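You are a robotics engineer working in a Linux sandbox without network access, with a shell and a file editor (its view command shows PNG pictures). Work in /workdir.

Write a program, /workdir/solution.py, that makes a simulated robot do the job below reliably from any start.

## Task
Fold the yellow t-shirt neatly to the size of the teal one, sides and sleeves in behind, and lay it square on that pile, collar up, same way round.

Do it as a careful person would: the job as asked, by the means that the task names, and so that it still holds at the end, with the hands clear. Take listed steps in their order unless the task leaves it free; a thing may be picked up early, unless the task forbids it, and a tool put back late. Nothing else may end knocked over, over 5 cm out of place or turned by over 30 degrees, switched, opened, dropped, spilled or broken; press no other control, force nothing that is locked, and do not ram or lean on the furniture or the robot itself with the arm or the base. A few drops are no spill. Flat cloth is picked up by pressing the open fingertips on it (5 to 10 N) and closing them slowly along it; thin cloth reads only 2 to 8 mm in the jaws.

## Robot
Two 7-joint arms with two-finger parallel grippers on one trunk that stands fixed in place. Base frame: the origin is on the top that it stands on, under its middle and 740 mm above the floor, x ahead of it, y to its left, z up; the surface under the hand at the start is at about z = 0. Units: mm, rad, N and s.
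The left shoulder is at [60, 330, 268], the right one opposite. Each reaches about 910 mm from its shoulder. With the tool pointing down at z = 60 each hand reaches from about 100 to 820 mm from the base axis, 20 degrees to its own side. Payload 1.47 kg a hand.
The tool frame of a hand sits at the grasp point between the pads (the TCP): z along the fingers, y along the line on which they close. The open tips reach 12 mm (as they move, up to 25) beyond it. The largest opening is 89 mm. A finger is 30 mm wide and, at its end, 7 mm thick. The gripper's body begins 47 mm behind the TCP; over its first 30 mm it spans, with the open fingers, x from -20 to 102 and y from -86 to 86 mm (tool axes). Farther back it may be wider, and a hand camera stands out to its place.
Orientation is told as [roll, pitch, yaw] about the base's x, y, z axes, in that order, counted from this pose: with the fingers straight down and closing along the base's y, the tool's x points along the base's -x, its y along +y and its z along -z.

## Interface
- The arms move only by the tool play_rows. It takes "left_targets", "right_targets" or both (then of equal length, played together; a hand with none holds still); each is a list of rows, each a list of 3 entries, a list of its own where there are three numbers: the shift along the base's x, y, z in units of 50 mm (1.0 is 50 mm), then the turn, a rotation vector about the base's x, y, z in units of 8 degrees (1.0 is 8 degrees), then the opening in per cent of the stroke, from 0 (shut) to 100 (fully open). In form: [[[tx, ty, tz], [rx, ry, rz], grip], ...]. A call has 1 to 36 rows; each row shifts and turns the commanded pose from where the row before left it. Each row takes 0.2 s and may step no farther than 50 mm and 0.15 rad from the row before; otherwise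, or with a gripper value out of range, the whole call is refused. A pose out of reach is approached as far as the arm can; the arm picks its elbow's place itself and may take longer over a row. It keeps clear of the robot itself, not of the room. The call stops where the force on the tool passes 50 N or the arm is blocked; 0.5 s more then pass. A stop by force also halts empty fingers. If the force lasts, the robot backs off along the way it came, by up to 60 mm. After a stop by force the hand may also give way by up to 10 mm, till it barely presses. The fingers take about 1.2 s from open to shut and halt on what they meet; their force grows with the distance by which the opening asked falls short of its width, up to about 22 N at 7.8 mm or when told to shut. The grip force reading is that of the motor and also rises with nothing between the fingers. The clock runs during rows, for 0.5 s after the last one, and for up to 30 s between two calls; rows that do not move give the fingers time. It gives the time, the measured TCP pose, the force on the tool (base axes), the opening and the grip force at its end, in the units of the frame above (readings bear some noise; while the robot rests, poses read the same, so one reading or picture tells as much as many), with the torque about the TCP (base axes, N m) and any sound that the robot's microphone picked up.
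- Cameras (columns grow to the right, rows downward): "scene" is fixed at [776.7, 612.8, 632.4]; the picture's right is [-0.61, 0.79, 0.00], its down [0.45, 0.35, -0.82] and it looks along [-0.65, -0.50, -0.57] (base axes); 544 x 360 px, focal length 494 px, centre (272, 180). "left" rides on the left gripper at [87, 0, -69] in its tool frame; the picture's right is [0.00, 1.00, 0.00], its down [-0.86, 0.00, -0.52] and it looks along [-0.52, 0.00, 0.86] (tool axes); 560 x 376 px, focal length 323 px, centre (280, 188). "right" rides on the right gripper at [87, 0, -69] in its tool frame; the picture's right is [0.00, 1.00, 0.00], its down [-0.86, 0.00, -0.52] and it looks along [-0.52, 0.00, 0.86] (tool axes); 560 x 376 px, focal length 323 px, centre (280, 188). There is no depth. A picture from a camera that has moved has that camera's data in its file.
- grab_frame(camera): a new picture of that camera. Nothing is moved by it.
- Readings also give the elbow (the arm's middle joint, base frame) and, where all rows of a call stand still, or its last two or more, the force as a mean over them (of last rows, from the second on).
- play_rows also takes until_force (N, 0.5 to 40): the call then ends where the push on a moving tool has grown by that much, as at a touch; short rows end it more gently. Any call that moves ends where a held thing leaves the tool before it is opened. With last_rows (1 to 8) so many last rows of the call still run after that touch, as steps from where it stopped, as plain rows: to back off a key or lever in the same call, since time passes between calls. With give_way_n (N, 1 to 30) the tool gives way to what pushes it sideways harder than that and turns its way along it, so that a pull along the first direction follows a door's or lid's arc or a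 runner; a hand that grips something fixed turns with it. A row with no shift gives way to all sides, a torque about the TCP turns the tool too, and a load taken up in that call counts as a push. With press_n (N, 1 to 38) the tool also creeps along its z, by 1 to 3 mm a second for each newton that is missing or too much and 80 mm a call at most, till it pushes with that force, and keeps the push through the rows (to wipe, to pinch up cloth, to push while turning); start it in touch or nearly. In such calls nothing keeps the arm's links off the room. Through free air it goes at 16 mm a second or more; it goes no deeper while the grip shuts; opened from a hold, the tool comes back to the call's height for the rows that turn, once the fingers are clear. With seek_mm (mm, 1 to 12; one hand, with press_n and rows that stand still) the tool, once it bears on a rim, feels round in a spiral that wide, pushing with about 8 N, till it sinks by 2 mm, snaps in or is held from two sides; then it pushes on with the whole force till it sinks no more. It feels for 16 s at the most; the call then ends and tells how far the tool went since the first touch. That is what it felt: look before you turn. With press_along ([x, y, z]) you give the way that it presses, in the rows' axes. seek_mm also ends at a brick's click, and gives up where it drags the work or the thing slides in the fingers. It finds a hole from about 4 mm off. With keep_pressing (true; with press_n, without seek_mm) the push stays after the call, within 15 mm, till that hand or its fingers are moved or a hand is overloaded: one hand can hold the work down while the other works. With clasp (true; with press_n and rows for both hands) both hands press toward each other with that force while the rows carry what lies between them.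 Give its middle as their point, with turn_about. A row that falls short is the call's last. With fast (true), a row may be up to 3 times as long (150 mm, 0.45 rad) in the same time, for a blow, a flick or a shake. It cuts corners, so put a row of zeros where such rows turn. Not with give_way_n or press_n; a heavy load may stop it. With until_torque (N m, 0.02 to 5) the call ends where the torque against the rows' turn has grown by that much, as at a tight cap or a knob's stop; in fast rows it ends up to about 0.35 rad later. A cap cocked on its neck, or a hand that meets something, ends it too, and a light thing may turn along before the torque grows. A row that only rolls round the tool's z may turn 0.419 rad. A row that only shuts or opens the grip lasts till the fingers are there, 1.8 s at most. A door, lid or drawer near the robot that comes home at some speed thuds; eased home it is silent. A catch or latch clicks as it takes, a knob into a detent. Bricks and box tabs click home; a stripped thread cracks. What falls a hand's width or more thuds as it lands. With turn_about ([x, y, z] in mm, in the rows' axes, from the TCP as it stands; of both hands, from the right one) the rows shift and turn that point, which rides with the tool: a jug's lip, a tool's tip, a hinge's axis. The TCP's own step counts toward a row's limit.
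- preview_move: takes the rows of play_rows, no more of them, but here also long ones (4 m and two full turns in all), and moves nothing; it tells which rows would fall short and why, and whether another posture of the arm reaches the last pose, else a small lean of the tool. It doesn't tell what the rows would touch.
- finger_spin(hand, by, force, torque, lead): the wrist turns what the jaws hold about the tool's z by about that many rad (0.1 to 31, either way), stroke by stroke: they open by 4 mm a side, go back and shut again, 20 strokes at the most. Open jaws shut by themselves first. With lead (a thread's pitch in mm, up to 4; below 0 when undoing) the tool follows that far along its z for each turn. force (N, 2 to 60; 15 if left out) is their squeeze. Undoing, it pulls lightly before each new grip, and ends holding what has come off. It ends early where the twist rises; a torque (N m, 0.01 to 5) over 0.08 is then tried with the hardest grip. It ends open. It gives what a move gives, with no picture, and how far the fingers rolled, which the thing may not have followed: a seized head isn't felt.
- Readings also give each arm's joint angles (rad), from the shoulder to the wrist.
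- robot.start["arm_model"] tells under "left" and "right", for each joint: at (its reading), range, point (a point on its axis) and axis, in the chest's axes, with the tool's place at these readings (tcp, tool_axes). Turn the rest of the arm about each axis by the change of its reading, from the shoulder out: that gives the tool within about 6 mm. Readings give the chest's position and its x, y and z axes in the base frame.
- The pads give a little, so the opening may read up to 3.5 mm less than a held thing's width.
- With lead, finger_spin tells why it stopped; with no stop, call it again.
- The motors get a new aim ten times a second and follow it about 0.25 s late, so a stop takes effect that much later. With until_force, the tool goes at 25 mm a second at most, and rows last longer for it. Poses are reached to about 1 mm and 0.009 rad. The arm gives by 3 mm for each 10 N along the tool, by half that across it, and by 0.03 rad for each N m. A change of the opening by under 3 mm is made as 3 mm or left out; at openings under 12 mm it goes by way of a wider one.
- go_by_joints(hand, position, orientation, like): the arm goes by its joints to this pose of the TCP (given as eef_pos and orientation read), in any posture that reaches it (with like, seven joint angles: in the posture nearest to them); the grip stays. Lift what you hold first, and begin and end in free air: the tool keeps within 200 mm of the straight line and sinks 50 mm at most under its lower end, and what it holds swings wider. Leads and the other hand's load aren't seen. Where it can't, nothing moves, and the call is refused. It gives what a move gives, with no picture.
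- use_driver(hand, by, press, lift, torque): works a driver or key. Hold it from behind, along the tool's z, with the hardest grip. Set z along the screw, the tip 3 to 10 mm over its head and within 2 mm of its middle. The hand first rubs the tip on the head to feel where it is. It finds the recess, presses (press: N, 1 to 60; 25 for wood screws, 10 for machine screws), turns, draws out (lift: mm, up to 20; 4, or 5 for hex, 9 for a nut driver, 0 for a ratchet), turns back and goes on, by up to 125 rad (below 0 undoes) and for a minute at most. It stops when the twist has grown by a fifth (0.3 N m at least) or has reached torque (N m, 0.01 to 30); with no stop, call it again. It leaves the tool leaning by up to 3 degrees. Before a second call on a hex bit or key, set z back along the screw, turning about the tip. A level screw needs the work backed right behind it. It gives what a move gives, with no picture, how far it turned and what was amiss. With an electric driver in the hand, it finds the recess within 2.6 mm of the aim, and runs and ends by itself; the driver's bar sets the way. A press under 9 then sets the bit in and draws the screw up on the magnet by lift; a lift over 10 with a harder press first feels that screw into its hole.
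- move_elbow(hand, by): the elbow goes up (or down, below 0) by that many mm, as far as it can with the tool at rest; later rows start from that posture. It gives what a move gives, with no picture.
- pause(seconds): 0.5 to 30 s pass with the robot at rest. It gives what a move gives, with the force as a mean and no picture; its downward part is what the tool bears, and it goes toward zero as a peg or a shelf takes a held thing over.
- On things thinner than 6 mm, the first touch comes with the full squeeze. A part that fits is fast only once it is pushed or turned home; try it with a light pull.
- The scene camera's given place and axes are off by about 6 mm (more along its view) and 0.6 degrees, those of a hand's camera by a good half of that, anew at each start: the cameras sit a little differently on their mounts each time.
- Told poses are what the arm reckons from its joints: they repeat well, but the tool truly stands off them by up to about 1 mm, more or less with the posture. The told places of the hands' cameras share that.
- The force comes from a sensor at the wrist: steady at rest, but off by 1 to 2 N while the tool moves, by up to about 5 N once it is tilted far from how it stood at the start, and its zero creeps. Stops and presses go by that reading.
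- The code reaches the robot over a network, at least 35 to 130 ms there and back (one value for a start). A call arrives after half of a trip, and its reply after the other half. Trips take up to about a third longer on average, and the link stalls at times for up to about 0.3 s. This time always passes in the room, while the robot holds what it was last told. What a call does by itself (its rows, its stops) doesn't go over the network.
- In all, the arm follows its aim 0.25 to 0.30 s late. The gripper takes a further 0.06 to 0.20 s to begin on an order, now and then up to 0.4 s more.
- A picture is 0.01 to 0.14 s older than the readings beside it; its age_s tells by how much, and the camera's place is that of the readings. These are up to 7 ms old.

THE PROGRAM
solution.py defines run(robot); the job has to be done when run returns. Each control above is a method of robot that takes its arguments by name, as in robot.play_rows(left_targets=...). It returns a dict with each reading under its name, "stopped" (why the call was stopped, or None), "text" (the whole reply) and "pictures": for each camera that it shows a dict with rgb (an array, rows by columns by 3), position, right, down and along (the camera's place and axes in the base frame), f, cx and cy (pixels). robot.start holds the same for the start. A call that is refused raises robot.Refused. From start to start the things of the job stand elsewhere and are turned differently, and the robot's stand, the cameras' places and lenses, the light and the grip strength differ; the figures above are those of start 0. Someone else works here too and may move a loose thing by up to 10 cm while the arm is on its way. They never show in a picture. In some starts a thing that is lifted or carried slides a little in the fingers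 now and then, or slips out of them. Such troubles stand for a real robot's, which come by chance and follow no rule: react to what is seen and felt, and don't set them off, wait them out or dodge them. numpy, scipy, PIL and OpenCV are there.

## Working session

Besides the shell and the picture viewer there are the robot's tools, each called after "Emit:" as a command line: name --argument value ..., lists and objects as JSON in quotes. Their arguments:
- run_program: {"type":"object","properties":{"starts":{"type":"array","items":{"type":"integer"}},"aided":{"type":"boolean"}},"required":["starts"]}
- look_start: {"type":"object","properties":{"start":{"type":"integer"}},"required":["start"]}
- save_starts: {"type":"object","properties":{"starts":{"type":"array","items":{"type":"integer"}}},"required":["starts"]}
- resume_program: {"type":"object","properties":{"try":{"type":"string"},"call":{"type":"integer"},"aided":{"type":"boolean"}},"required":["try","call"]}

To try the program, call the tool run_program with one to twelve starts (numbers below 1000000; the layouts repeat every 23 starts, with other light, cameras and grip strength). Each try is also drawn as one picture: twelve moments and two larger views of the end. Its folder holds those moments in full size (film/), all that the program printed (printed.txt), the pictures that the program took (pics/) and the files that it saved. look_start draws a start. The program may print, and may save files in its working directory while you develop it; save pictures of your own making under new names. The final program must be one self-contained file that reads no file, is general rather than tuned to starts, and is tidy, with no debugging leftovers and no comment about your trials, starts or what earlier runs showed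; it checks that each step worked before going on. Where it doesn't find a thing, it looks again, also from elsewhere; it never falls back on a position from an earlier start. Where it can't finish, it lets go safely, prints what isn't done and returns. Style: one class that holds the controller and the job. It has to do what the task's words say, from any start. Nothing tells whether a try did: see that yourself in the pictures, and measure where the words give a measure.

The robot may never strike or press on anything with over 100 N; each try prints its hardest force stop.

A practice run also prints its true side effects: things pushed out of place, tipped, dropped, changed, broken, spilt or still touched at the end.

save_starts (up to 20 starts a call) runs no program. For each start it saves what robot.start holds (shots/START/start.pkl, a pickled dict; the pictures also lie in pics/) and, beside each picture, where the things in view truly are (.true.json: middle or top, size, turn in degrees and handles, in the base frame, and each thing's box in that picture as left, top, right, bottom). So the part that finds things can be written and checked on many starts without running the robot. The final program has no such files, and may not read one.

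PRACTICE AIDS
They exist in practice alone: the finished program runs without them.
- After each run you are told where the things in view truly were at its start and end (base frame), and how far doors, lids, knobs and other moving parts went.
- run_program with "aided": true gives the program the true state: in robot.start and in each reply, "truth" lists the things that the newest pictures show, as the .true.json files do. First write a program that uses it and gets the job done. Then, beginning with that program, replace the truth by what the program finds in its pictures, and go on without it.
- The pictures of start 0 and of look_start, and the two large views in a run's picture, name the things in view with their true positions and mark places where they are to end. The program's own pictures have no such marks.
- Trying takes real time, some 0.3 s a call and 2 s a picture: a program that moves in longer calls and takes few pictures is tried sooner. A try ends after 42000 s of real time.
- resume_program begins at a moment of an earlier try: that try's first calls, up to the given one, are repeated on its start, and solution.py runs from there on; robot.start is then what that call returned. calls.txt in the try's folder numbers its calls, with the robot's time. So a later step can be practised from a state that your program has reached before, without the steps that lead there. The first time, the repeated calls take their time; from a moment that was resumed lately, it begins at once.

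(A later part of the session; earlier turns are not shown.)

```bash
cd /workdir && sed -n 800,1170p main.py
```

```text
        self.move({h: [Pose(lean=self.pose(h).lean, gap=30.0)] for h in tabs}, dwell=1)
        self.move({h: [self.raised(h, self.pose(h).height + rise, tab) for rise in (3, HOVER)]
                   for h, tab in tabs.items()}, step=30.0)

    def let_go(self):
        """Lay down whatever still hangs from a hand, open the jaws and raise the hands."""
        held = [h for h in self.holding if self.state[h + "_gripper_width"] > 0.7 and self.pose(h).height > 70]
        self.holding = set(held[:1])
        free = [h for h in HANDS if h not in self.holding]
        with contextlib.suppress(Hitch):
            self.move({h: [Pose(lean=self.pose(h).lean, gap=45.0)] for h in free}, dwell=2)
            for hand in held[:1]:
                self.move({OTHER[hand]: self.flight(OTHER[hand], self.rest(OTHER[hand]))})
                self.draw_out(hand)
        self.holding = set()
        with contextlib.suppress(Hitch):
            self.move({h: [Pose(lean=self.pose(h).lean, gap=45.0)] for h in HANDS}, dwell=2)
            self.park()

    # ------------------------------------------------------------------ spreading

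    def tip_grasp(self, tip):
        inner = GRID[self.view.cloth & (np.abs(GRID - tip) < 45)].mean()
        return Grasp(tip, unit(tip - inner), *self.CORNER_GRASP)

    def tips(self):
        """Grasps at the tips of the cloth, those that stand out most first."""
        middle = GRID[self.view.cloth].mean()
        found = sorted(corners(self.view.rim, least=0.4), key=lambda c: -abs(c[0] - middle) - 30 * c[2])
        return [self.tip_grasp(place) for place, _, _ in found]

    def lanes(self, hand):
        """The best few strips of table along which a hand can draw out the shirt, each as start and end."""
        lanes = self.placements()
        lanes = lanes.pick(self.pinchable(hand, lanes.world(270)) > -30)
        start, end = lanes.world(-270), lanes.world(270)
        cost = 2 * short(self.reach(hand, start, 700), 20) + 2 * short(self.reach(hand, lanes.origin), 20)
        cost += 2 * pinch_cost(self.pinchable(hand, end)) + 0.02 * np.abs(lanes.origin - 400)
        for length in (300, 400, 500):
            tail = lanes.world(270 - length)
            cost += pinch_cost(self.by_pair((end, tail)) if length > 450 else self.by_either(tail))
            cost += 0.5 * (short(self.on_table(tail), 110) + short(self.clear(tail), 100))
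        cost += 0.5 * (short(self.on_table(start), 60) + short(self.clear(lanes.world(110)), 60))
        cost += 2 * self.brushing(Frame(end, -1j * lanes.turn), np.array([30, 95 - 300j, 95 - 560j]))
        return [(start[k], end[k]) for k in best_few(cost, lanes, 4)]

    def draw_out(self, hand, grasp=None):
        """Let the shirt hang from one hand and draw it out on the table; False if the arm cannot."""
        now = self.pose(hand)
        at = self.jaw(grasp) if grasp else now.at
        for start, end in self.lanes(hand):
            lift = at + 0.3 * (self.spot - at) if self.reach(hand, at + 0.3 * (self.spot - at)) > 0 else at
            path = [Pose(at, 200.0 if grasp else max(now.height, 200.0)), Pose(lift, 520.0)]
            path += self.swing(hand, lift, start, (590.0, 590.0))
            path += [Pose(start, 590.0), Pose(start, 520.0), Pose(end + 0.15 * (start - end), 70.0), Pose(end, 10.0)]
            if grasp:
                closings = [grasp.out * unit((p.at - self.base[hand]) / (at - self.base[hand])) for p in path]
                plan = self.plan_take({hand: grasp}, {hand: path}, {hand: closings}, slack=9.0)
                if plan is None:
                    continue
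                self.take(plan, 20.0, 8.0)
                path = plan.carry[hand]
            else:
                twist = np.clip(now.yaw - self.bearing(hand, at), -2.5, 2.5)
                path = [p._replace(yaw=self.bearing(hand, p.at) + twist) for p in path]
                if not self.feasible({hand: path}):
                    continue
            self.move({hand: path[:5]}, dwell=2)
            self.move({hand: path[5:]})
            self.ends, self.spot = [end], end + 0.45 * (start - end)
            self.release({hand: 20 * unit(end - start)})
            return True
        return False

    def open_out(self, wanted):
        """Draw the shirt out by the first of the wanted grasps, or else of its tips, that a hand can get."""
        options = [(grasp, hand) for grasp in wanted + self.tips()
                   for hand in sorted(HANDS, key=lambda h: -self.pinchable(h, grasp.edge))]
        options.sort(key=lambda o: short(self.pinchable(o[1], o[0].edge), -10) // 15)
        if not any(self.plan_take({h: grasp}, {}, {}) and self.draw_out(h, grasp) for grasp, h in options[:12]):
            raise Hitch("no tip of the shirt is in reach")

    def triangle_cost(self, lay):
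        """How badly a shirt laid out by a hem corner and a sleeve would lie for the next grasp."""
        cost = 0
        for side in (1, -1):
            tip, end = lay.world(side * 110 - 285j), lay.world(-side * 235)
            cost += pinch_cost(self.by_pair((tip, end))) + short(self.on_table(tip), 45)
            cost += 0.5 * short(self.clear(lay.world(side * 190 - 150j)), 10)
        return cost

    def hem_cost(self, lay):
        """How badly a shirt laid out by its sleeves would lie for taking its hem."""
        hems = lay.world(160 - 325j), lay.world(-160 - 325j)
        body = [lay.world(w) for w in (-160j, 160 - 160j, -160 - 160j, -325j)]
        return 2 * pinch_cost(self.by_pair(hems) - 10) + sum(0.5 * short(self.clear(z), 10) for z in body)

    def abreast_cost(self, left, right, slack=0.0):
        """How badly two hands would stand close beside each other, with their cameras turned outwards."""
        yaw = np.angle((left - right) / 1j)
        twists = (np.pi / 2 + SIDE[h] * (yaw - self.bearing(h, z)) for h, z in zip(HANDS, (left, right)))
        return sum(200 * short(2.8 + slack - twist) for twist in twists) + 2 * short(self.apart(left, right), 5)

    def folding_cost(self, shirt):
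        """How badly a flat shirt would lie for folding."""
        rim = [shirt.world(w) for w in trace(PATTERN, 60.0)]
        cost = sum(0.5 * short(self.clear(z), 8) + 0.15 * short(self.on_table(z), 8) for z in rim)
        for side in (1, -1):
            stages = [[shirt.world(flank(w, side)) for w in pair]
                      for pair in ((215 + 120j, 145 + 403j), (-10 + 120j, 50 + 403j))]
            cost += 1.5 * pinch_cost(self.by_pair(*stages))
        line = shirt.turn * np.sign(shirt.turn.imag + 1e-6)
        for v, slack, margin in ((HEM.imag - 15, 0.0, self.pinchable), (230, 0.0, self.reach), (45, 0.2, self.reach)):
            left, right = (shirt.world(1j * v) + SIDE[h] * 74 * line for h in HANDS)
            cost += self.abreast_cost(left, right, slack)
            for hand, z in zip(HANDS, (left, right)):
                cost += 2 * short(np.minimum(margin(hand, z), self.reach(hand, z, 705)), 12)
        cost += sum(60 * (shirt.off(frame) < 40) for frame in self.unfit)
        return cost + 40 * short(1.5 - np.abs(np.angle(-shirt.turn / self.home.turn)))

    def plan_lay(self, grasps, span, drape, cost_of, sides=(1, -1)):
        """The best few ways to lay down the shirt when it hangs from two grasps.

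        A lay's frame has the held ends at -span/2 and span/2 and the cloth at negative v; the left
        hand is at side * span/2.
        """
        plans, everywhere, length = [], self.placements(), -drape[-1].imag
        now = [self.jaw(grasps[h]) for h in HANDS]
        for side in sides:
            left, right = (everywhere.world(s * span / 2) for s in (side, -side))
            keep = np.nonzero(self.by_both(left, right) > -45)[0]
            lay, left, right = everywhere.pick(keep), left[keep], right[keep]
            cost = 3 * pinch_cost(self.by_both(left, right)) + cost_of(lay)
            cost += 0.02 * np.abs(lay.world(-0.5j * length) - 400)
            cost += 3 * self.brushing(lay, drape) + 0.4 * self.brushing(lay, drape[-2:] - 60j)
            left, right = (z - 1j * lay.turn * (length + 20) for z in (left, right))
            cost += 2 * (short(self.reach("left", left, 790)) + short(self.reach("right", right, 790)))
            cost += sum(short(self.apart(*self.between(now, (left, right), share)), 50) for share in (0.35, 0.7, 1))
            cost += 4 * np.abs(np.angle((left - right) / (now[0] - now[1]))) + short(self.by_both(*now), 5)
            plans += [Lay(cost[k], grasps, lay.pick(k), side, span, drape) for k in best_few(cost, lay, 3)]
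        return sorted(plans, key=lambda plan: plan.cost)

    @staticmethod
    def between(start, end, share):
        """A pair of places part of the way from one pair to another."""
        middle = (sum(start) + (sum(end) - sum(start)) * share) / 2
        a, b = (start[0] - start[1]) / 1j, (end[0] - end[1]) / 1j
        span, angle = (part(a) + (part(b) - part(a)) * share for part in (np.abs, np.angle))
        half = span * 0.5j * np.exp(1j * angle)
        return middle + half, middle - half

    def lay_out(self, lay, spare=0.0):
        """Lift the shirt by two places, pull the spare length out of it and lay it down; False if the arms cannot."""
        _, grasps, frame, side, span, drape, _ = lay
        way, line, length = 1j * frame.turn, side * frame.turn, -drape[-1].imag
        ends = frame.origin + line * (span - spare) / 2 * np.array([1, -1])
        for run_up in np.arange(length + 90, length - 40, -10):
            if min(self.reach(h, end - way * run_up, 780) for h, end in zip(HANDS, ends)) > 15 and \
                    (run_up < length + 20 or not self.brushing(frame, drape[-2:] + 1j * (length - run_up))):
                break
        now, paths, closings = [self.jaw(grasps[h]) for h in HANDS], {}, {}
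        lifts = [(self.between(now, ends - way * run_up, share), (length + 85) * rise)
                 for share, rise in ((0, 0.3), (0.12, 0.9), (0.55, 1), (1, 1))]
        for k, hand in enumerate(HANDS):
            touch = ends[k] - way * (run_up - 10)
            paths[hand] = [Pose(pair[k], height) for pair, height in lifts]
            paths[hand] += [Pose(touch, length - 20), Pose(touch + way * (length - 90), 70.0),
                            Pose(ends[k] - way * 25, 22.0), Pose(ends[k], 7.0)]
            closings[hand] = [1j * (pair[0] - pair[1]) for pair, _ in lifts] + [way] * 2 + [way + SIDE[hand] * line] * 2
        plan = self.plan_take(grasps, paths, closings, slack=1.5)
        if plan is None:
            return False
        self.take(plan, 11.0, 8.0)
        paths = plan.carry
        if spare:
            self.move({h: path[:4] for h, path in paths.items()})
            self.move({h: [Pose(paths[h][3].at + SIDE[h] * line * spare * 0.8)] for h in HANDS}, until_force=2.5)
            gain = (abs(self.pose("left").at - self.pose("right").at) - (span - spare) - 8) / 2
            paths = {h: [p._replace(at=p.at + SIDE[h] * line * gain) for p in path[4:]] for h, path in paths.items()}
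        self.move(paths)
        self.ends, self.spot = [self.pose(h).at for h in HANDS], frame.world(-0.5j * length)
        self.release({h: way * np.clip(self.clear(end) - 30, 5, 30) for h, end in zip(HANDS, self.ends)})
        return True

    def pairings(self, pair):
        """The ways to give two grasps to the two hands that look possible."""
        ways = [dict(zip(HANDS, pair[::order])) for order in (1, -1)]
        return [grasps for grasps in ways if self.by_both(*(g.edge for g in grasps.values())) > -50]

    def lay_by_tips(self, pairs, drape, cost_of):
        """Lay the shirt out taut by whichever of some pairs of grasps suits the arms best."""
        lays = [lay for a, b in pairs for grasps in self.pairings((a, b))
                for lay in self.plan_lay(grasps, abs(a.edge - b.edge) - 30, drape, cost_of)]
        return any(self.lay_out(lay, 40.0) for lay in sorted(lays, key=lambda lay: lay.cost + 0.2 * lay.span)[:6])

    def end_grasp(self, end, out):
        """A grasp at the tip of the cloth that lies furthest out near where a hand let go."""
        near = self.view.rim[np.abs(self.view.rim - end) < 75]
        return self.tip_grasp(near[np.argmax(along(near, out))]) if len(near) else None

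    def landmark(self, frame, corner, ends):
        """A grasp at a corner of the pattern that shows or was let go last, or at what shows of a sleeve."""
        expected, at_hem = frame.world(corner), corner.imag > ARMPIT.imag
        for end in ends:
            if abs(end - expected) < (95 if at_hem else 140):
                return self.end_grasp(end, unit(end - np.mean(ends)) + 0.6 * unit(expected - frame.world(230j)))
        for place, out, _ in sorted(corners(self.view.rim), key=lambda c: abs(c[0] - expected)):
            if abs(place - expected) < (32 if at_hem else 55) and self.on_table(place) > 8:
                return Grasp(place, out, *self.CORNER_GRASP)
        stump = not at_hem and self.end_grasp(expected, unit(expected - frame.world(150j)))
        return stump if stump and self.on_table(stump.edge) > 8 else None

    def neighbours(self, ends):
        """Pairs of grasps: the tip that hung lowest between two ends, with either of those ends."""
        rim = self.view.rim
        apex = self.tip_grasp(rim[np.argmax(np.abs(across(rim - ends[0], unit(ends[1] - ends[0]))))])
        grasps = [self.end_grasp(end, unit(end - np.mean(ends)) + 0.6 * unit(end - apex.edge)) for end in ends]
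        return [(apex, grasp) for grasp in grasps if grasp and abs(grasp.edge - apex.edge) > 230]

    def front_shows(self, frame):
        w = frame.local(GRID[self.view.ink])
        return ((np.abs(w.real) < 90) & (np.abs(w.imag - 170) < 75)).sum() * CELL ** 2 > 250

    def lay_by_hem(self, hems, frame, front_up):
        """Lay the shirt out by its hem corners: face down for folding, or so that the hands can swap corners."""
        span, lays = 2 * (HEM.real - 0.7 * (self.CORNER_GRASP[0] - FINGER)) + 4, []
        for grasps in self.pairings(hems):
            down = np.sign(along(grasps["left"].edge - grasps["right"].edge, frame.turn)) * (-1 if front_up else 1)
            flat = self.plan_lay(grasps, span, HEM_DRAPE,
                                 lambda lay: self.folding_cost(lay.advanced(1j * HEM_DRAPE[-1].imag, 0.0)))
            lays += [lay for lay in flat if lay.side == down]
            if min(lay.cost for lay in lays) > flat[0].cost + 50:
                for side in (1, -1):
                    swaps = self.plan_lay(grasps, span, HEM_DRAPE, lambda lay: self.swap_cost(lay, side), [side])
                    extra = flat[0].cost + 10 + 120 * self.swaps
                    lays += [lay._replace(cost=lay.cost + extra, swap=True) for lay in swaps]
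        for lay in sorted(lays, key=lambda lay: lay.cost)[:6]:
            if self.lay_out(lay):
                self.swaps += lay.swap
                return True
        return False

    def swap_cost(self, lay, side):
        """How badly a shirt laid out by its hem would lie for each hand to take the other corner."""
        body = [lay.world(u - 1j * v) for u in (-150, 0, 150) for v in (100, 250)]
        return 3 * short(self.by_both(lay.world(-side * 160), lay.world(side * 160)), 25) + \
            sum(0.2 * short(self.clear(z), 10) + 0.1 * short(self.on_table(z), 10) for z in body)

    def lay_by_length(self, end):
        """Take a drawn-out shirt by its two ends, or draw it out again by its tail if it is short."""
        rim = self.view.rim
        tail = rim[np.argmax(np.abs(rim - end))]
        head = rim[np.argmax(np.abs(rim - tail) - np.abs(rim - end) / 2)]
        pair = self.tip_grasp(tail), self.tip_grasp(head)
        self.draws += 1
        if abs(head - tail) > 490 - 25 * self.draws and self.lay_by_tips([pair], DIAGONAL_DRAPE, self.triangle_cost):
            self.draws = self.lays = self.swaps = 0
        else:
            self.open_out([pair[0]])

    def spread(self):
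        """Take the shirt one step nearer to lying flat and face down; True if it does and can be folded there."""
        ends, self.ends = self.ends, []
        if len(ends) == 1:
            return self.lay_by_length(ends[0])
        score, frame = self.recognise(ends)
        known = score > 330
        hems, sleeves = ([known and self.landmark(frame, flank(w, s), ends) for s in (1, -1)] for w in (HEM, SLEEVE))
        front_up = known and self.front_shows(frame)
        misfit, self.frame = self.match(frame, []) if known else (np.inf, None)
        if misfit < 20 + 2 * self.lays + 3 * self.restarts and not front_up and self.foldable():
            return True
        self.lays += 1
        # A corner of the hem that hung free is a true one; one that was held may be doubled over.
        held = sum(any(abs(grasp.edge - end) < 90 for end in ends) for grasp in hems if grasp)
        promising = not held or misfit < (45 if self.lays < 4 else 25)
        laid = self.lays <= 6 and (
            all(hems) and promising and self.lay_by_hem(hems, frame, front_up) or
            all(sleeves) and self.lay_by_tips([sleeves], SLEEVE_DRAPE, self.hem_cost) or
            all(hems) and (held < 2 or misfit < 45) and self.lay_by_hem(hems, frame, front_up) or
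            ends and held < 2 and self.lay_by_tips(self.neighbours(ends), SIDE_DRAPE, self.hem_cost))
        if not laid:
            self.restarts += bool(ends)
            self.lays = self.swaps = 0
            self.open_out([grasp for grasp in sleeves + hems if grasp] + self.tips()[self.restarts % 3:])
        return False

    # ------------------------------------------------------------------ folding

    def plan_flip(self, moves, level, arc):
        """A plan to carry each grasp over in an arc so that its edge lands on a goal, or None."""
        def margin(hands):
            return min(self.pinchable(h, z) for h, (grasp, goal) in zip(hands, moves) for z in (grasp.edge, goal))

        for hands in sorted(itertools.permutations(HANDS, len(moves)), key=lambda hands: -margin(hands)):
            grasps, paths = {}, {}
            for hand, (grasp, goal) in sorted(zip(hands, moves)):
                start = self.jaw(grasp)
                end = goal - unit(goal - start) * (grasp.depth - FINGER)
                grasps[hand] = grasp
                paths[hand] = [Pose(start + (end - start) * share, level + arc * abs(end - start) * rise)
                               for share, rise in FOLDING_STROKE]
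            if len(moves) == 2 and min(self.apart(a.at, b.at) for a, b in zip(*paths.values())) < -15 or \
                    max(abs(self.jaw(grasp) - self.base[h]) for h, grasp in grasps.items()) > 770:
                continue
            plan = self.plan_take(grasps, paths, {h: [grasps[h].out] * 6 for h in hands})
            if plan:
                return plan
        return None

    def flip(self, plan, thickness):
        if plan is None:
            raise Hitch("the fold is out of reach")
        errors = self.take(plan, thickness, 12.0)
        self.move({h: [p._replace(at=p.at + errors[h]) for p in path] for h, path in plan.carry.items()}, step=30.0)
        self.release({h: -grasp.out * (grasp.depth + 12) for h, grasp in plan.grasps.items()})

    def outermost(self, side, low, high):
        """The point of the rim furthest out to one side between two levels of the shirt."""
        w = self.frame.local(self.view.rim)
        w = w[(w.imag > low) & (w.imag < high)]
        if not len(w):
            raise Hitch("the shirt has lost its shape")
        return w[np.argmax(side * w.real)]

    def edge_grasp(self, edge, out, sizes):
        """A grasp at a place on the shirt's rim, deeper after each miss."""
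        return Grasp(self.frame.world(edge), out * self.frame.turn, *(size + 5 * self.retry for size in sizes))

    def side_moves(self, side, inset=0.0):
        """Grasps at the sleeve, so far in from its tip, and at the hem, each with the place where it is to land."""
        crease, moves = side * (self.size.real / 2 + self.SIDE_ALLOW), []
        for low, high, deeper, inward in ((105, 135, 4, inset), (HEM.imag - 38, HEM.imag - 30, 0, 0)):
            edge = self.outermost(side, low, high)
            inward = max(inward, 1.5 * short(self.on_table(self.frame.world(edge)), 24))
            edge -= side * min(inward, short(150 - side * edge.real))
            grasp = self.edge_grasp(edge, side, np.add(self.SIDE_GRASP, deeper))
            moves.append((grasp, self.frame.world(2 * crease - edge.conjugate())))
        return moves

    def half_moves(self, places):
        """Grasps at the hem, at the given places across it, that fold the shirt to the pile's length."""
        w, crease = self.frame.local(self.view.rim), self.size.imag + self.HALF_ALLOW
        edges = [u + 1j * w[np.abs(w.real - u) < 8].imag.max() for u in places]
        return [(self.edge_grasp(edge, 1j, self.HEM_GRASP), self.frame.world(edge.conjugate() + 2j * crease))
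                for edge in edges]

    def plan_side(self, side):
        """A plan to fold one side over with both hands, or None."""
        plans = (self.plan_flip(self.side_moves(side, inset), 13.0, self.SIDE_ARC) for inset in (0, 25, 50))
        return next(filter(None, plans), None)

    def foldable(self):
        """Whether both sleeves lie outside the body and two hands can make all the folds where the shirt lies."""
        if min(side * self.outermost(side, 105, 190).real for side in (1, -1)) < 180 - 5 * self.lays or \
                self.folding_cost(self.frame) > self.AWKWARD + 80 * self.restarts or \
                any(self.frame.off(frame) < 15 for frame in self.unfit):
            return False
        half = self.half_moves(np.array([1, -1]) * (self.size.real / 2 - 20))
        if all(self.on_table(grasp.edge) > 12 for side in (1, -1) for grasp, _ in self.side_moves(side)) and \
                self.plan_side(1) and self.plan_side(-1) and self.plan_flip(half, 13.0, self.SIDE_ARC):
            return True
        self.unfit.append(self.frame)
        return False

    def fold_side(self, side):
        """Fold one side and its sleeve onto the shirt's back: in one go, or else the sleeve first."""
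        moves, plan = self.side_moves(side), self.plan_side(side)
        if not plan:
            self.flip(self.plan_flip(moves[:1], 13.0, self.SIDE_ARC), 6.0)
            self.look(self.frame.world(220j))
```

```bash
cd /workdir && sed -n 1170,1540p main.py
```

```text
            self.look(self.frame.world(220j))
            self.park()
            plan = self.plan_flip([(self.side_moves(side)[1][0], moves[1][1])], 11.0, self.SIDE_ARC)
        self.flip(plan, 6.0)

    def fold_half(self):
        """Fold the lower half over the upper one."""
        sides = np.array([self.outermost(side, HEM.imag - 45, HEM.imag - 25).real for side in (1, -1)])
        plans = (self.plan_flip(self.half_moves(sides - np.array([inset, -inset])), 20.0, self.HALF_ARC)
                 for inset in (20, 14, 26))
        self.flip(next(filter(None, plans), None), 11.0)
        self.spot = self.frame.world(115j)

    # ------------------------------------------------------------------ sliding the pile

    def pile_room(self):
        """Map of how far each place is from what the sliding pile must not run into or off."""
        room = np.minimum(self.on_table(GRID) + 30, self.off_feet(GRID))
        for back in self.edges[0][0] * QUARTERS:
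            if back.real < -0.3:
                room = np.minimum(room, max(along(base, back) for base in self.base.values()) + 90 - along(GRID, back))
        if not self.stacked:
            cloth = self.view.cloth
            room = np.minimum(room, CELL * (distance_transform_edt(~cloth) - distance_transform_edt(cloth)))
        return room

    def pile_margin(self, room, pile):
        rim = trace(np.array([self.size, -self.size.conjugate(), -self.size, self.size.conjugate()]) / 2, 26.0)
        return np.min([room[cells(pile.world(w))] for w in rim], axis=0)

    def pusher(self, shift, angle):
        """Which way and where two fingertips push the pile for a motion, in its own axes, and how unsure that is."""
        way = 1j ** np.rint(np.angle(shift) / (np.pi / 2))
        depth, width = (np.abs(along(self.size, direction)) / 2 for direction in (way, 1j * way))
        forward = np.maximum(along(shift, way), 1.0)
        slant = across(shift, way) / forward
        centre = -depth * slant - self.GYRATION ** 2 * angle / forward
        offset = np.clip(centre, 80 - width, width - 80)
        return way, way * (1j * offset - depth), short(26 - np.abs(centre - offset)) + 100 * short(0.37 - np.abs(slant))

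    def leg_cost(self, room, start, goal, caution):
        """Cost of moving the pile in one go, for either hand: pressed on from above, or pushed once it is loaded."""
        shift, angle = start.motion_to(goal)
        frames = [start.advanced(shift * share, angle * share) for share in np.linspace(0, 1, 8)]
        margins = np.array([self.pile_margin(room, frame) for frame in frames[1:]])
        cost = 8 + 0.02 * np.abs(shift) + 4 * np.abs(angle)
        cost = cost + np.mean(4 * short(margins, 4) + 0.3 * short(margins, 22), axis=0)
        places = [frame.origin for frame in frames]
        if self.stacked:
            way, contact, doubt = self.pusher(shift, angle)
            places = [frames[0].world(contact - 50 * way)] + [frame.world(contact - 10 * way) for frame in frames]
            cameras = [frame.world(contact - 130 * way) for frame in frames]
            cost = cost + caution * np.minimum(doubt, 150) * (1 + np.abs(shift) / 150)
            cost += short(np.min([self.off_feet(z) for z in places + cameras], axis=0), 60)
            twists = [[np.angle(-way * frame.turn / (z - self.base[hand])) for z, frame in zip(places[1:], frames)]
                      for hand in HANDS]
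            cost = cost + np.minimum(300 * short(2.75 - np.abs(np.unwrap(twists, axis=1)).max(axis=1)), 80)
        reach = np.min([[self.reach(hand, z, 700 if self.stacked else 740) for z in places] for hand in HANDS], axis=1)
        cost = cost + 0.3 * short(reach, 10) + 4 * short(reach, -20)
        for hand, a, b in self.barred:
            cost[HANDS.index(hand)] += 40 * (start.off(a) + goal.off(b) < 130)
        return cost

    def one_leg_from(self, frame):
        """Frames to which the pile can be moved from a frame in one go, or from which it can be moved there."""
        way, length, slant, bend = combinations(QUARTERS, np.geomspace(12, 600, 26), *[np.linspace(-1, 1, 9)] * 2)
        if self.stacked:
            return frame.advanced(way * length * (1 + 0.36j * slant), bend * length / 260)
        return frame.advanced(way * length * np.exp(0.7j * slant), 2.4 * bend)

    def plan_legs(self, room, goal):
        """Cost of the pile's best way of up to three legs to a goal, and the hand and the end of its first leg."""
        near = goal.advanced(*combinations([0, 16, -16, 16j, -16j], np.linspace(-0.2, 0.2, 5)))
        vias, lasts = (near.joined(self.one_leg_from(frame)) for frame in (self.pile, goal))
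        first = self.leg_cost(room, self.pile, vias, 2.0)
        rest, last = (np.minimum(self.leg_cost(room, frames, goal, 0.7).min(axis=0), miss(frames, goal))
                      for frames in (vias, lasts))
        some = best_few(first.min(axis=0) + 0.02 * vias.off(goal), vias, 240, np.clip(vias.off(self.pile) / 2, 20, 90))
        ends = best_few(last + 0.02 * lasts.off(self.pile), lasts, 240, np.clip(lasts.off(goal) / 2, 12, 90))
        middle = self.leg_cost(room, vias.pick(some[:, None]), lasts.pick(ends), 0.7).min(axis=0)
        rest[some] = np.minimum(rest[some], (middle + last[ends]).min(axis=1))
        cost = first + 0.9 * rest + 100 * (rest > 15) * (vias.off(self.pile) < 50)
        hand, via = np.unravel_index(cost.argmin(), cost.shape)
        return cost.min(), HANDS[hand], vias.pick(via)

    def drag_pile(self, hand, frames):
        """Press on the pile and lead it through some frames; False if the arm cannot."""
        outs = frames.origin - self.base[hand]
        far = np.abs(outs).argmax()
        places = frames.world(-unit(outs[far]) / frames.turn[far] * np.clip(abs(outs[far]) - 690, 0, 35))
        bearings = np.unwrap(self.bearing(hand, places))
        twists = np.unwrap(np.angle(frames.turn)) - bearings
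        yaws = bearings + twists - (twists.max() + twists.min()) / 2
        path = [Pose(at, PILE_TOP - 12, yaw, 0j, STROKE) for at, yaw in zip(places, yaws)]
        flight = self.approach({hand: path[0]._replace(height=HOVER + 15)}, {hand: path})
        if flight is None:
            return False
        self.move(flight)
        self.raise_elbow(hand)
        self.move({hand: [Pose(height=PILE_TOP - 8, lean=0j)]}, step=25.0)
        self.press([hand], self.SLIDE_PRESS)
        if self.pose(hand).height < PILE_TOP / 4:
            raise Hitch("the pile is not where it was")
        self.move({hand: [p._replace(height=None) for p in path[1:]]}, step=30.0, dwell=1, press_n=self.SLIDE_PRESS)
        self.pile = frames.pick(np.abs(places - self.pose(hand).at).argmin())
        self.move({hand: [Pose(height=HOVER + 25)]})
        return True

    def push_pile(self, hand, frames, way, contact):
        """Push the pile at its foot through some frames, the way and at the place given; False if the arm cannot."""
        steps = frames.pick([0, *range(len(frames.origin)), -1])
        places = steps.world(contact - way * np.r_[46, np.full(len(frames.origin), 9), 38])
        bearings, yaws = self.bearing(hand, places), np.unwrap(np.angle(-way * steps.turn))
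        yaws += nearest(yaws.mean(), bearings.mean()) - yaws.mean()
        if np.abs(yaws - bearings).max() > 2.97:
            return False
        path = [Pose(at, self.PUSH_HEIGHT, yaw, self.PUSH_LEAN * way * turn, STROKE)
                for at, yaw, turn in zip(places, yaws, steps.turn)]
        path.append(path[-1]._replace(height=HOVER + 35))
        flight = self.approach({hand: path[0]._replace(height=HOVER + 35)}, {hand: path})
        if flight is None:
            return False
        self.move(flight)
        self.move({hand: [path[0]._replace(height=height) for height in (20.0, 4.0)] + path}, step=28.0)
        self.pile = frames.pick(-1)
        return True

    def slide(self, hand, goal):
        """Move the pile to a goal by a steady motion and measure it afresh; False if the arm cannot."""
        shift, angle = self.pile.motion_to(goal)
        shares = np.linspace(0, 1, int(abs(shift) / 55 + abs(angle) / 0.26) + 2)
        frames, self.touched = self.pile.advanced(shift * shares, angle * shares), True
        self.park()
        if self.stacked:
            done = self.push_pile(hand, frames, *self.pusher(shift, angle)[:2])
        else:
            done = self.drag_pile(hand, frames)
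        if done:
            self.find_pile()
        return done

    def move_pile(self, goal, good_enough):
        """Slide the pile towards a goal, looking after each leg, until it lies well enough or gets no nearer."""
        costs, self.barred = [np.inf] * 2, []
        while len(costs) + len(self.barred) < 16 and not good_enough():
            cost, hand, via = self.plan_legs(self.pile_room(), goal)
            if cost + 8 > miss(self.pile, goal) or cost > costs[-2] and not self.stacked:
                break
            if self.slide(hand, via):
                costs.append(cost)
            else:
                self.barred.append((hand, self.pile, via))

    def place_pile(self, cost_of, spare):
        """Slide the pile to where it is of most use, unless it lies nearly as well as that."""
        if cost_of(self.pile) <= spare:
            return
        room, places = self.pile_room(), self.placements(20, 800)
        places = places.pick(self.pile_margin(room, places) > 14)
        cost = cost_of(places) + 0.5 * short(self.pile_margin(room, places), 30)
        cost += 0.03 * np.abs(places.origin - self.home.origin) + 14 * np.abs(np.angle(places.turn / self.home.turn))
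        if cost_of(self.pile) <= cost_of(places.pick(cost.argmin())) + spare:
            return
        direct = cost + self.leg_cost(room, self.pile, places, 2.0).min(axis=0)
        goals = {*best_few(cost, places, 4), *best_few(direct, places, 2)}
        effort, k = min((cost[k] + self.plan_legs(room, places.pick(k))[0], k) for k in goals)
        if effort < cost_of(self.pile) + 25:
            self.move_pile(places.pick(k), lambda: cost_of(self.pile) < cost_of(places.pick(k)) + spare)

    def bring_home(self):
        """Put the pile back where it stood, the way round it stood."""
        self.move_pile(self.home, lambda: miss(self.pile, self.home) < 12)
        if abs(self.pile.origin - self.home.origin) > 32 or abs(self.pile.turn - self.home.turn) > 0.35:
            raise Hitch("the pile is not back in its place")

    def parking_cost(self, pile):
        """How much a pile would be in the way of spreading the shirt."""
        zone = (np.arange(120, 701, 58)[:, None] + 1j * np.arange(-360, 361, 60)).ravel()
        zone = zone[(self.on_table(zone) > 0) & (np.abs(zone - 250) < 470)]
        return sum(0.2 * short(np.abs(z - pile.origin), 210) for z in zone)

    # ------------------------------------------------------------------ stacking

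    def packet_grasps(self):
        """Grasps at the lower corners of the folded shirt, the length that hangs from them and its whole length."""
        frame, (depth, gap) = self.frame, self.PACKET_GRASP
        w = frame.local(self.view.rim)
        sides = np.array([self.outermost(side, 70, 190).real for side in (1, -1)])
        places = sides - (self.PACKET_INSET - 3 * self.retry) * np.array([1, -1])
        edges = [w[np.abs(w.real - u) < 12].imag.max() for u in places]
        inset = min(edges) - depth
        grasps = [Grasp(frame.world(u + 1j * edge), 1j * frame.turn, edge - inset, min(gap - depth + edge - inset, 86))
                  for u, edge in zip(places, edges)]
        crease = w[np.abs(w.real - sides.mean()) < 40].imag.max()
        collar = w.imag.min() if self.on_table(frame.origin) > 0 else crease - self.size.imag
        return grasps, inset + FINGER - collar, crease - collar

    def landing(self, pile, grasps, hang, length):
        """The way the hands go as they lay the folded shirt on a pile, and where each of them starts and ends."""
        way, line = 1j * pile.turn, (self.jaw(grasps[0]) - self.jaw(grasps[1])) * -pile.turn / self.frame.turn
        ends = [pile.origin + way * (hang - length / 2) + side * line / 2 for side in (1, -1)]
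        return way, [end - way * (hang + self.PACKET_DRAG) for end in ends], ends

    def stacking_cost(self, pile):
        """How badly a pile would lie for taking the folded shirt."""
        grasps, hang, length = self.packet_grasps()
        now, swing = [self.jaw(g) for g in grasps], np.angle(-pile.turn / self.frame.turn)
        _, starts, ends = self.landing(pile, grasps, hang, length)
        order = 1 if self.by_both(*now) > self.by_both(*now[::-1]) else -1
        cost = 3 * np.abs(swing) + 100 * short(self.PACKET_SWING - np.abs(swing))
        cost += 0.02 * np.abs(np.mean(starts, axis=0) - np.mean(now))
        for (left, right), far in ((starts[::order], 680), (ends[::order], 690)):
            cost += 2 * (pinch_cost(self.reach("left", left, far)) + pinch_cost(self.reach("right", right, far)))
            cost += self.abreast_cost(left, right)
        cost += 15 * short(0.5 - np.abs(np.angle(pile.turn / self.home.turn)))
        cost += sum(80 * (pile.off(frame) < 70) for frame in self.unfit)
        return cost + sum(3 * short(np.abs(g.edge + 25 * g.out - pile.origin), 170) for g in grasps)

    def plan_stack(self):
        """A plan to lift the folded shirt by two corners and lay it on the pile the other way up, or None."""
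        pair, hang, length = self.packet_grasps()
        way, starts, ends = self.landing(self.pile, pair, hang, length)
        out, now = pair[0].out, [self.jaw(g) for g in pair]
        high, low = PILE_TOP + hang, PILE_TOP + self.PACKET_DROP
        order = max((1, -1), key=lambda order: self.by_both(*now[::order]))
        paths, closings, peeled = {}, {}, np.array(now) - out * self.PACKET_PEEL
        middle, line, shares = peeled.mean(), (now[0] - now[1]) / 2, np.array([0.5, 1])
        turns = np.exp(1j * np.angle(way / -out) * shares)
        for hand, k in zip(HANDS, (0, 1)[::order]):
            aloft = middle + (np.mean(starts) - middle) * shares + (1 - 2 * k) * line * turns
            paths[hand] = [Pose(now[k] - out * 12, 60.0), Pose(peeled[k], hang - 10),
                           Pose(aloft[0], high + 25), Pose(aloft[1], high + 25), Pose(starts[k] + way * 8, high - 5),
                           Pose(ends[k] - way * (30 + self.PACKET_DRAG), low + 50), Pose(ends[k] - way * 8, low + 12),
                           Pose(ends[k], low)]
            closings[hand] = [out, out, out * turns[0]] + [way] * 5
        return self.plan_take(dict(zip(HANDS, pair[::order])), paths, closings, tilt=self.PACKET_TILT)

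    def stack(self):
        """Bring the pile to where both hands reach it, if it is not there, and lay the folded shirt on it."""
        self.place_pile(self.stacking_cost, 25)
        self.park()
        plan = self.plan_stack()
        if plan is None:
            self.unfit.append(self.pile)
            raise Hitch("the pile cannot be reached")
        self.take(plan, 22.0, 5.0)
        self.move({h: path[:4] for h, path in plan.carry.items()}, step=35.0, dwell=3)
        self.move({h: path[4:] for h, path in plan.carry.items()}, step=25.0)
        self.stacked, self.seat, self.spot = True, None, self.pile.origin
        self.release({h: 1j * self.pile.turn * (g.depth + 10) * 0.7 for h, g in plan.grasps.items()})

    # ------------------------------------------------------------------ the job

    def shape(self, folds):
        """Outline of the shirt after the given folds: 1 and -1 for its sides, 0 for its lower half."""
        edge = self.size.real / 2
        folded = np.r_[HALF[:3], edge + 27j, edge + 1j * (self.size.imag if 0 in folds else HEM.imag)]
        right, left = (folded if side in folds else HALF for side in (1, -1))
        return np.r_[right, -left[:0:-1].conj()]

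    def match(self, guess, folds):
        """Fit the outline due after the given folds to the shirt; gives the worst misfit and the frame.

        Sleeves that are still to be folded and the very corners of the hem may lie as they like.
        """
        shape, rim = self.shape(folds), self.view.rim
        rim, due = rim[self.on_table(rim) > 6], trace(shape, 4.0)
        middle = guess.world(shape.mean()) + GRID[self.view.cloth].mean() - GRID[paint(guess.world(shape))].mean()

        def counts(frame, z):
            w = frame.local(z)
            sleeve = (np.abs(w.real) > 145) & (np.abs(w.real) < 270) & (np.abs(w.imag - 115) < 115)
            free = sleeve & ~np.isin(np.sign(w.real), folds)
            return z[~free & (np.abs(np.abs(w.real) + 1j * w.imag - HEM) > 25) & (self.on_table(z) > 14)]

        fits = []
        for turn in guess.turn * np.exp(1j * np.array([0, -0.3, 0.3])):
            frame = register(rim, shape, Frame(middle - turn * shape.mean(), turn), (40, 30, 20, 16, 14, 14))[0]
            pairs = (counts(frame, frame.world(due)), rim), (counts(frame, rim), frame.world(due))
            fits.append((max(cKDTree(xy(b)).query(xy(a))[0].max() for a, b in pairs), frame))
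        return min(fits, key=lambda fit: fit[0])

    def flaw(self, top):
        """By how much the shirt on the pile misses the pile's edges or size, or its print the middle."""
        w, half = xy(self.pile.local(top.rim)), xy(self.size) / 2
        low, high = w.min(axis=0) + half, w.max(axis=0) - half
        printed = self.pile.local(top.printed.mean())
        return max(np.abs([low, high, high - low]).max(), abs(printed.real), 30 - printed.imag)

    def finish(self):
        """Check the shirt on the pile and take the pile back to its place; False if the shirt has to be folded anew."""
        if self.seat is None:
            top = self.top_shirt(self.pile.origin)
            self.neat = top is not None and self.flaw(top) < self.FLAW
            if top is None or not self.neat and self.refolds < self.REFOLDS:
                self.stacked, self.folds, self.refolds = False, [], self.refolds + 1
                return False
            self.seat = top.frame.motion_to(self.pile)
        else:
            self.find_pile()
        self.bring_home()
        return True

    def inspect(self):
        """Look where the pile and the shirt are and which folds the shirt has."""
        self.track_pile()
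        if self.spot is None:
            self.survey()
        level = 3.0 + len(self.folds) ** 2 + PILE_TOP * (self.off_pile(self.spot) < 0)
        view = self.look(self.spot, level, 330.0 if 0 in self.folds else 500.0)
        if view.rim is None:
            self.spot = None
            raise Hitch("the shirt is not where it was")
        self.spot = GRID[view.cloth].mean()
        self.park()
        if self.folds:
            fits = [(*self.match(self.frame, folds), folds) for folds in (self.folds, self.folds[:-1])]
            misfit, self.frame, self.folds = min(fits, key=lambda fit: fit[0])
            if misfit > self.MISFIT:
                self.folds = []

    def step(self):
        """Do the next thing that the shirt needs; True once it is on the pile and the pile in its place."""
        if self.stacked:
            return self.finish()
        self.inspect()
        if not self.folds and self.off_pile(GRID[self.view.cloth]).min() > -25:
            before = self.pile
            self.place_pile(self.parking_cost, 20)
            if self.pile.off(before) > 15:
                self.look(self.spot)
                self.park()
        if not (self.folds or self.spread()):
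            self.attempts, self.retry = [], 0
            return False
        self.retry = self.attempts.count(len(self.folds))
        self.attempts.append(len(self.folds))
        if self.retry > 2:
            self.folds, self.unfit = [], self.unfit + [self.frame]
        elif 0 in self.folds:
            self.stack()
        elif len(self.folds) == 2:
            self.folds.append(0)
            self.fold_half()
        else:
            self.folds.append(-self.folds[0] if self.folds else 1)
            self.fold_side(self.folds[-1])
        return False

    def run(self):
        """Work until the job is done, letting go and looking again after each hitch, and tell how it ended."""
        while self.state["time"] < self.PATIENCE:
            try:
                if self.step():
                    self.park()
                    print("The yellow shirt lies folded on the pile." if self.neat else
                          "Not done: the yellow shirt is on the pile, but not neatly.")
                    return
            except (Hitch, ValueError, self.robot.Refused) as hitch:
                print(f"Trying again: {hitch}.")
                self.let_go()
        with contextlib.suppress(Hitch):
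            if self.pile and not self.stacked:
                self.bring_home()
        self.let_go()
        print("Not done: the pile is not back in its place." if self.stacked else
              "Not done: the yellow shirt does not lie folded on the pile.")


def run(robot):
    ShirtFolder(robot).run()
```

```bash
cd /workdir && cat devtail.py mk.py mi.sh; for d in runs/018_*; do echo $d; tail -n 2 $d/log.txt | cut -c1-200; done; ls -ld --time-style=full-iso runs/01[4-8]_* | awk '{print $7,$9}' | cut -c1-8,19-
```

```text
# ---------------------------------------------------------------- development only
import os, sys, time, traceback
VARIANT = {}


class Spy:
    q = {}
    teal = None
    white = None

    def __init__(self, robot, log):
        self.robot, self.log, self.start, self.Refused, self.t0, self.truth, self.n = robot, log, robot.start, robot.Refused, time.time(), None, 0

    def __getattr__(self, name):
        def call(**kw):
            self.n += 1
            who = "/".join(f.name for f in traceback.extract_stack()[-7:-1] if f.name not in ("run", "play", "move", "<module>", "_one", "<dictcomp>", "<listcomp>"))[-50:]
            try:
                r = getattr(self.robot, name)(**kw)
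            except self.Refused as e:
                self.log(f"  #{self.n} {name} {who} REFUSED {e}")
                raise
            for t in r.get("truth") or []:
                if "yellow" in t["name"]:
                    self.truth = {k: v for k, v in t.items() if k not in ("box", "name")}
                elif "teal" in t["name"]:
                    self.teal = (t["centre"], t["yaw"])
                elif "white" in t["name"]:
                    self.white = (t["centre"], t["yaw"])
            if name == "go_by_joints":
                self.log(f"  #{self.n} [{time.time() - self.t0:.0f}|{r['time']:.1f}] joints {kw['hand']} {np.round(self.q.get(kw['hand'], 0), 1).tolist()} -> {np.round(r[kw['hand'] + '_joint angles'], 1).tolist()} {r['stopped']}")
            elif name == "preview_move":
                if "fall short" in r["text"]:
                    self.log(f"  #{self.n} preview {who}: {r['text'][:200]}")
            elif name != "grab_frame":
                rows = len(kw.get("left_targets") or kw.get("right_targets") or [])
                hands = [h for h in HANDS if h + "_targets" in kw]
                self.log(f"  #{self.n} [{time.time() - self.t0:.0f}|{r['time']:.1f}] {who} n={rows} " + " ".join(
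                    f"{h[0].upper()}{np.round(r[h + '_eef_pos']).astype(int).tolist()} F{np.round(r[h + '_contact_force']).astype(int).tolist()} w{r[h + '_gripper_width']}/{r[h + '_grasp_force']:.0f}" for h in hands)
                    + (" STOP " + r["stopped"][:110] if r["stopped"] else "") + (" TEXT " + r["text"][:330].replace("\n", " ") if "short" in r["text"] or "ended" in r["text"] else ""))
                self.text = r["text"]
            self.q = {h: r.get(h + '_joint angles', 0) for h in HANDS} if 'left_joint angles' in r else self.q
            return r
        return call


class Dev(ShirtFolder):
    count = 0
    FORCE = 0
    CAP = 12500
    shots = []

    def picture(self, hand, level=0.0):
        self.last = super().picture(hand, level)
        return self.last

    def interpret(self, pictures):
        view = super().interpret(pictures)
        self.shots = [(v, p) for v, p in self.shots if v is self.view] + [(view, pictures)]
        return view

    def snap(self, tag):
        shot = self.robot.grab_frame(camera="scene")["pictures"]["scene"]
        cv2.imwrite(f"scene{self.robot.n:03d}_{tag}.jpg", np.asarray(shot["rgb"], np.uint8)[..., ::-1], [1, 92])

    def move(self, paths, *a, **k):
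        if time.time() - self.robot.t0 > self.CAP:
            raise TimeoutError
        super().move(paths, *a, **k)
        if self.holding:
            self.snap("held")

    def release(self, tabs):
        super().release(tabs)
        self.snap("free")

    def let_go(self):
        self.note("hitch " + str(sys.exc_info()[1]))
        super().let_go()

    def spread(self):
        if len(self.ends) == 1:
            rim = self.view.rim
            tail = rim[np.argmax(np.abs(rim - self.ends[0]))]
            head = rim[np.argmax(np.abs(rim - tail) - np.abs(rim - self.ends[0]) / 2)]
            self.note("drawn", score=abs(head - tail), ends=[head, tail])
        else:
            score, frame = self.recognise(self.ends)
            hems, sleeves = ([score > 330 and bool(self.landmark(frame, flank(w, s), self.ends)) for s in (1, -1)] for w in (HEM, SLEEVE))
            self.note("spread", score=score, hems=hems, sleeves=sleeves, front=score > 330 and self.front_shows(frame), misfit=self.match(frame, [])[0] if score > 330 else np.inf, frame=frame, ends=self.ends)
        return super().spread()

    def inspect(self):
        had = self.folds
        super().inspect()
        if had:
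            self.note("fold", had=had, folds=self.folds, misfit=self.match(self.frame, self.folds or had)[0], frame=self.frame, box=np.ptp(xy(self.frame.local(self.view.rim)), axis=0))

    def flaw(self, top):
        w, half = xy(self.pile.local(top.rim)), xy(self.size) / 2
        self.note("pile", low=w.min(axis=0) + half, high=w.max(axis=0) - half, printed=self.pile.local(top.printed.mean()), size=top.size, turn=np.degrees(np.angle(top.frame.turn / self.pile.turn)),
                  fill=paint(top.rim).sum() * CELL ** 2 / top.size.real / top.size.imag, frame=self.pile, flaw=super().flaw(top))
        return super().flaw(top) + 100 * (self.refolds < self.FORCE)

    def bring_home(self):
        try:
            super().bring_home()
        finally:
            if self.stacked:
                self.note("end", frame=self.pile, home=[self.home.origin, np.degrees(np.angle(-self.home.turn))])

    def plan_stack(self):
        plan = super().plan_stack()
        self.log("  stackplan", plan and {h: [(complex(np.round(p.at)), round(float(p.height)), p.lean and round(abs(p.lean), 2)) for p in path] for h, path in plan.carry.items()},
                 "hang/length", np.round(self.packet_grasps()[1:]), "truth", self.robot.truth)
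        return plan

    def plan_legs(self, room, goal):
        t = time.time()
        cost, hand, via = super().plan_legs(room, goal)
        show = lambda f: f"{np.round(f.origin)}/{np.degrees(np.angle(-f.turn)):.0f}"
        self.log(f"  legs {show(self.pile)} -> {show(goal)} cost {cost:.0f} via {hand} {show(via)} {time.time() - t:.1f}s")
        return cost, hand, via

    def find_pile(self):
        found = super().find_pile()
        self.log(f"  pile {np.round(self.pile.origin)} yaw {np.degrees(np.angle(-self.pile.turn)):.0f} size {np.round(self.size)} true {self.robot.teal} white {self.robot.white} found {found}")
        return found

    def survey(self):
        at = super().survey()
        self.log(f"  edges {[(round(np.degrees(np.angle(n))), float(d)) for n, d in self.edges]}")
        return at

    def top_shirt(self, at):
        top = super().top_shirt(at)
        if self.stacked:
            self.view = self.shots[-1][0]
            t = self.robot.truth
            if t and self.robot.teal:
                f = Frame(complex(*self.robot.teal[0][:2]), -np.exp(1j * np.radians(self.robot.teal[1])))
                L = lambda p: complex(np.round(f.local(complex(*p[:2]))))
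                self.log("TRUTH corners", [L(p) for p in t["corners"]], "own", [(L(p), p[2]) for p in t["own_corners"]], "neck", L(t["neck"]), t["neck"][2], "top", t["top_z"], "open", t["lies_open"])
        return top

    def take(self, plan, *a):
        errors = super().take(plan, *a)
        self.log("  took", {h: (complex(np.round(errors[h] / g.out)), round(abs(g.edge - self.base[h])), round(float(g.depth))) for h, g in plan.grasps.items()})
        return errors

    def push_pile(self, *a):
        done = super().push_pile(*a)
        self.log('  push', done, a[0], np.round(a[1].origin[[0, -1]]), np.round(np.degrees(np.angle(-a[1].turn[[0, -1]]))))
        if done:
            self.snap("pushed")
        return done

    def lay_out(self, p, *a):
        self.log(f"  plan span {p.span:.0f} cost {p.cost:.0f} at {p.frame.origin} way {np.degrees(np.angle(1j * p.frame.turn)):.0f} side {p.side} swap {p.swap}")
        return super().lay_out(p, *a)

    def note(self, what, **facts):
        self.count += 1
        frame = facts.pop("frame", None)
        self.log(f"NOTE {self.count} {what} " + " ".join(f"{k}={np.round(np.array(v) * 1.0, 2).tolist() if v is not None and not isinstance(v, str) else v}" for k, v in facts.items())
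                 + (f" at {np.round(frame.origin)} {np.degrees(np.angle(1j * frame.turn)):.0f}" if frame else "") + (f"\n  truth {self.robot.truth}" if self.robot.truth else ""))
        view = self.view
        if view is None or view.rim is None:
            return
        self.pictures = next(p for v, p in self.shots if v is view)
        im = (sum(p[0] * p[1][..., None] for p in self.pictures) / np.maximum(sum(1 * p[1] for p in self.pictures), 1)[..., None]).clip(0, 255).astype(np.uint8)
        np.savez_compressed(f"view{self.count:02d}.npz", rgb=im * morph(view.cloth, cv2.MORPH_DILATE, 80)[..., None], seen=view.seen, cloth=view.cloth, ink=view.ink, rim=view.rim, ends=np.array(facts.get("ends") or []),
                            edges=np.array(self.edges), pile=np.array([*self.pile, self.size]))
        r, c = cells(view.rim.mean())
        im = cv2.resize(im, None, fx=2, fy=2, interpolation=cv2.INTER_CUBIC)
        def dots(z, colour, size=0):
            for i, j in zip(*cells(z)):
                cv2.circle(im, (2 * int(j), 2 * int(i)), size, colour, -1)
        dots(view.rim, (255, 255, 255))
        if frame and what not in ("pile", "end"):
            dots(frame.world(trace(PATTERN, 8.0)), (0, 0, 255), 1)
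        if facts.get("ends"):
            dots(np.array(facts["ends"]), (255, 0, 255), 4)
        im = np.pad(im, ((320, 320), (320, 320), (0, 0)))[2 * r:2 * r + 640, 2 * c:2 * c + 640].copy()
        cv2.putText(im, f"{self.count} {what} {facts.get('score', 0):.0f}", (5, 25), 0, 0.9, (255, 0, 0), 2)
        cv2.imwrite(f"note{self.count:02d}.png", im[..., ::-1])


def run(robot):
    file = open("log.txt", "w")
    log = lambda *a: print(*a, file=file, flush=True)
    job = Dev(Spy(robot, log))
    job.log = log
    start = int(os.getcwd().split("start")[-1].split("_")[0])
    for k, v in VARIANT.get(start, VARIANT.get("all", {})).items():
        setattr(job, k, v)
        log("variant", k, v)
    try:
        job.run()
    except Exception as e:
        log(traceback.format_exc())
        job.note("end")
        print("EXC", repr(e)[:100])
def make(V, tail=''):
    s=open('main.py').read()+open('devtail.py').read().replace("VARIANT = {}","VARIANT = "+repr(V))+(open(tail).read() if tail else '')
    compile(s,'solution.py','exec'); open('solution.py','w').write(s)
#!/bin/bash
export OMP_NUM_THREADS=1 OPENBLAS_NUM_THREADS=1
cat /workdir/main.py /workdir/devtail.py > /workdir/dev.py; cd /workdir/sim && python3 ideal.py "$@" 2>&1 | cut -c1-${W:-300}
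runs/018_start346
NOTE 10 end home=[(367.81+267.75j), (98.27+0j)] at (372+268j) 7
  #259 [5877|448.2] park n=13 L[259, 568, 324] F[0, 0, 0] w88.8/0
runs/018_start347
NOTE 11 end home=[(313.93-189.43j), (-67.71+0j)] at (327-191j) -165
  #299 [6085|493.2] park n=16 R[259, -568, 323] F[-1, 0, 0] w88.8/0
runs/018_start349

NOTE 27 end 
runs/018_start352

NOTE 26 end 
runs/018_start353
NOTE 11 end home=[(567.72+173.46j), (25.55+0j)] at (571+183j) -55
  #323 [7127|563.2] park n=14 L[258, 567, 324] F[-1, 0, 0] w88.8/0
runs/018_start354
NOTE 13 end home=[(473.1+234.71j), (47.02+0j)] at (480+224j) -43
  #335 [7633|579.0] park n=16 L[259, 568, 324] F[0, 0, 0] w88.7/0
runs/018_start356
NOTE 20 end home=[(393.12+774.26j), (86.79+0j)] at (397+772j) -4
  #487 [12001|904.5] park n=7 L[259, 567, 323] F[0, 0, 0] w88.9/0
runs/018_start357

NOTE 31 end 
runs/018_start358
NOTE 21 end home=[(777.29+334.9j), (26.94+0j)] at (780+329j) -63
  #534 [12261|872.5] park n=14 L[260, 568, 324] F[0, 0, 0] w88.8/0
runs/018_start359
NOTE 18 end home=[(446.99+634.28j), (72.95+0j)] at (451+631j) -17
  #446 [11140|760.9] park n=7 L[260, 568, 325] F[0, 1, 0] w88.8/0
runs/018_start362
  #315 [7419|558.2] park n=13 L[260, 568, 324] F[0, 0, 0] w88.4/0
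  #316 [7422|559.5] joints left [-1.2, -0.6, 0.3, 2.3, 0.2, 1.4, -0.2] -> [-0.9, -0.6, 0.0, 2.3, 0.0, 1.4, -0.0] None
runs/018_start367

NOTE 26 end 
15:02:00 runs/014_start21
20:28:05 runs/015_start299
21:12:49 runs/015_start300
20:34:00 runs/015_start301
20:31:17 runs/015_start303
20:22:35 runs/015_start306
20:29:44 runs/015_start308
21:07:25 runs/015_start310
20:32:01 runs/015_start312
20:15:09 runs/015_start313
20:27:25 runs/015_start316
21:50:52 runs/015_start318
21:35:08 runs/015_start321
22:17:15 runs/016_start16
22:34:06 runs/016_start19
22:34:04 runs/016_start2
22:14:33 runs/016_start20
22:28:25 runs/016_start3
22:18:16 runs/016_start301
22:12:20 runs/016_start303
22:19:20 runs/016_start310
22:21:09 runs/016_start312
22:26:28 runs/016_start313
22:11:30 runs/016_start318
22:32:42 runs/016_start4
01:46:36 runs/017_start325
01:56:33 runs/017_start327
01:58:35 runs/017_start328
02:42:54 runs/017_start330
01:45:10 runs/017_start332
02:43:59 runs/017_start334
02:13:39 runs/017_start337
02:43:55 runs/017_start338
02:13:37 runs/017_start340
02:44:20 runs/017_start341
01:58:44 runs/017_start342
01:32:39 runs/017_start343
04:50:03 runs/018_start346
04:52:57 runs/018_start347
07:07:55 runs/018_start349
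07:07:58 runs/018_start352
05:11:04 runs/018_start353
05:19:43 runs/018_start354
06:32:35 runs/018_start356
07:06:54 runs/018_start357
06:36:26 runs/018_start358
06:17:51 runs/018_start359
05:16:10 runs/018_start362
07:07:06 runs/018_start367
```

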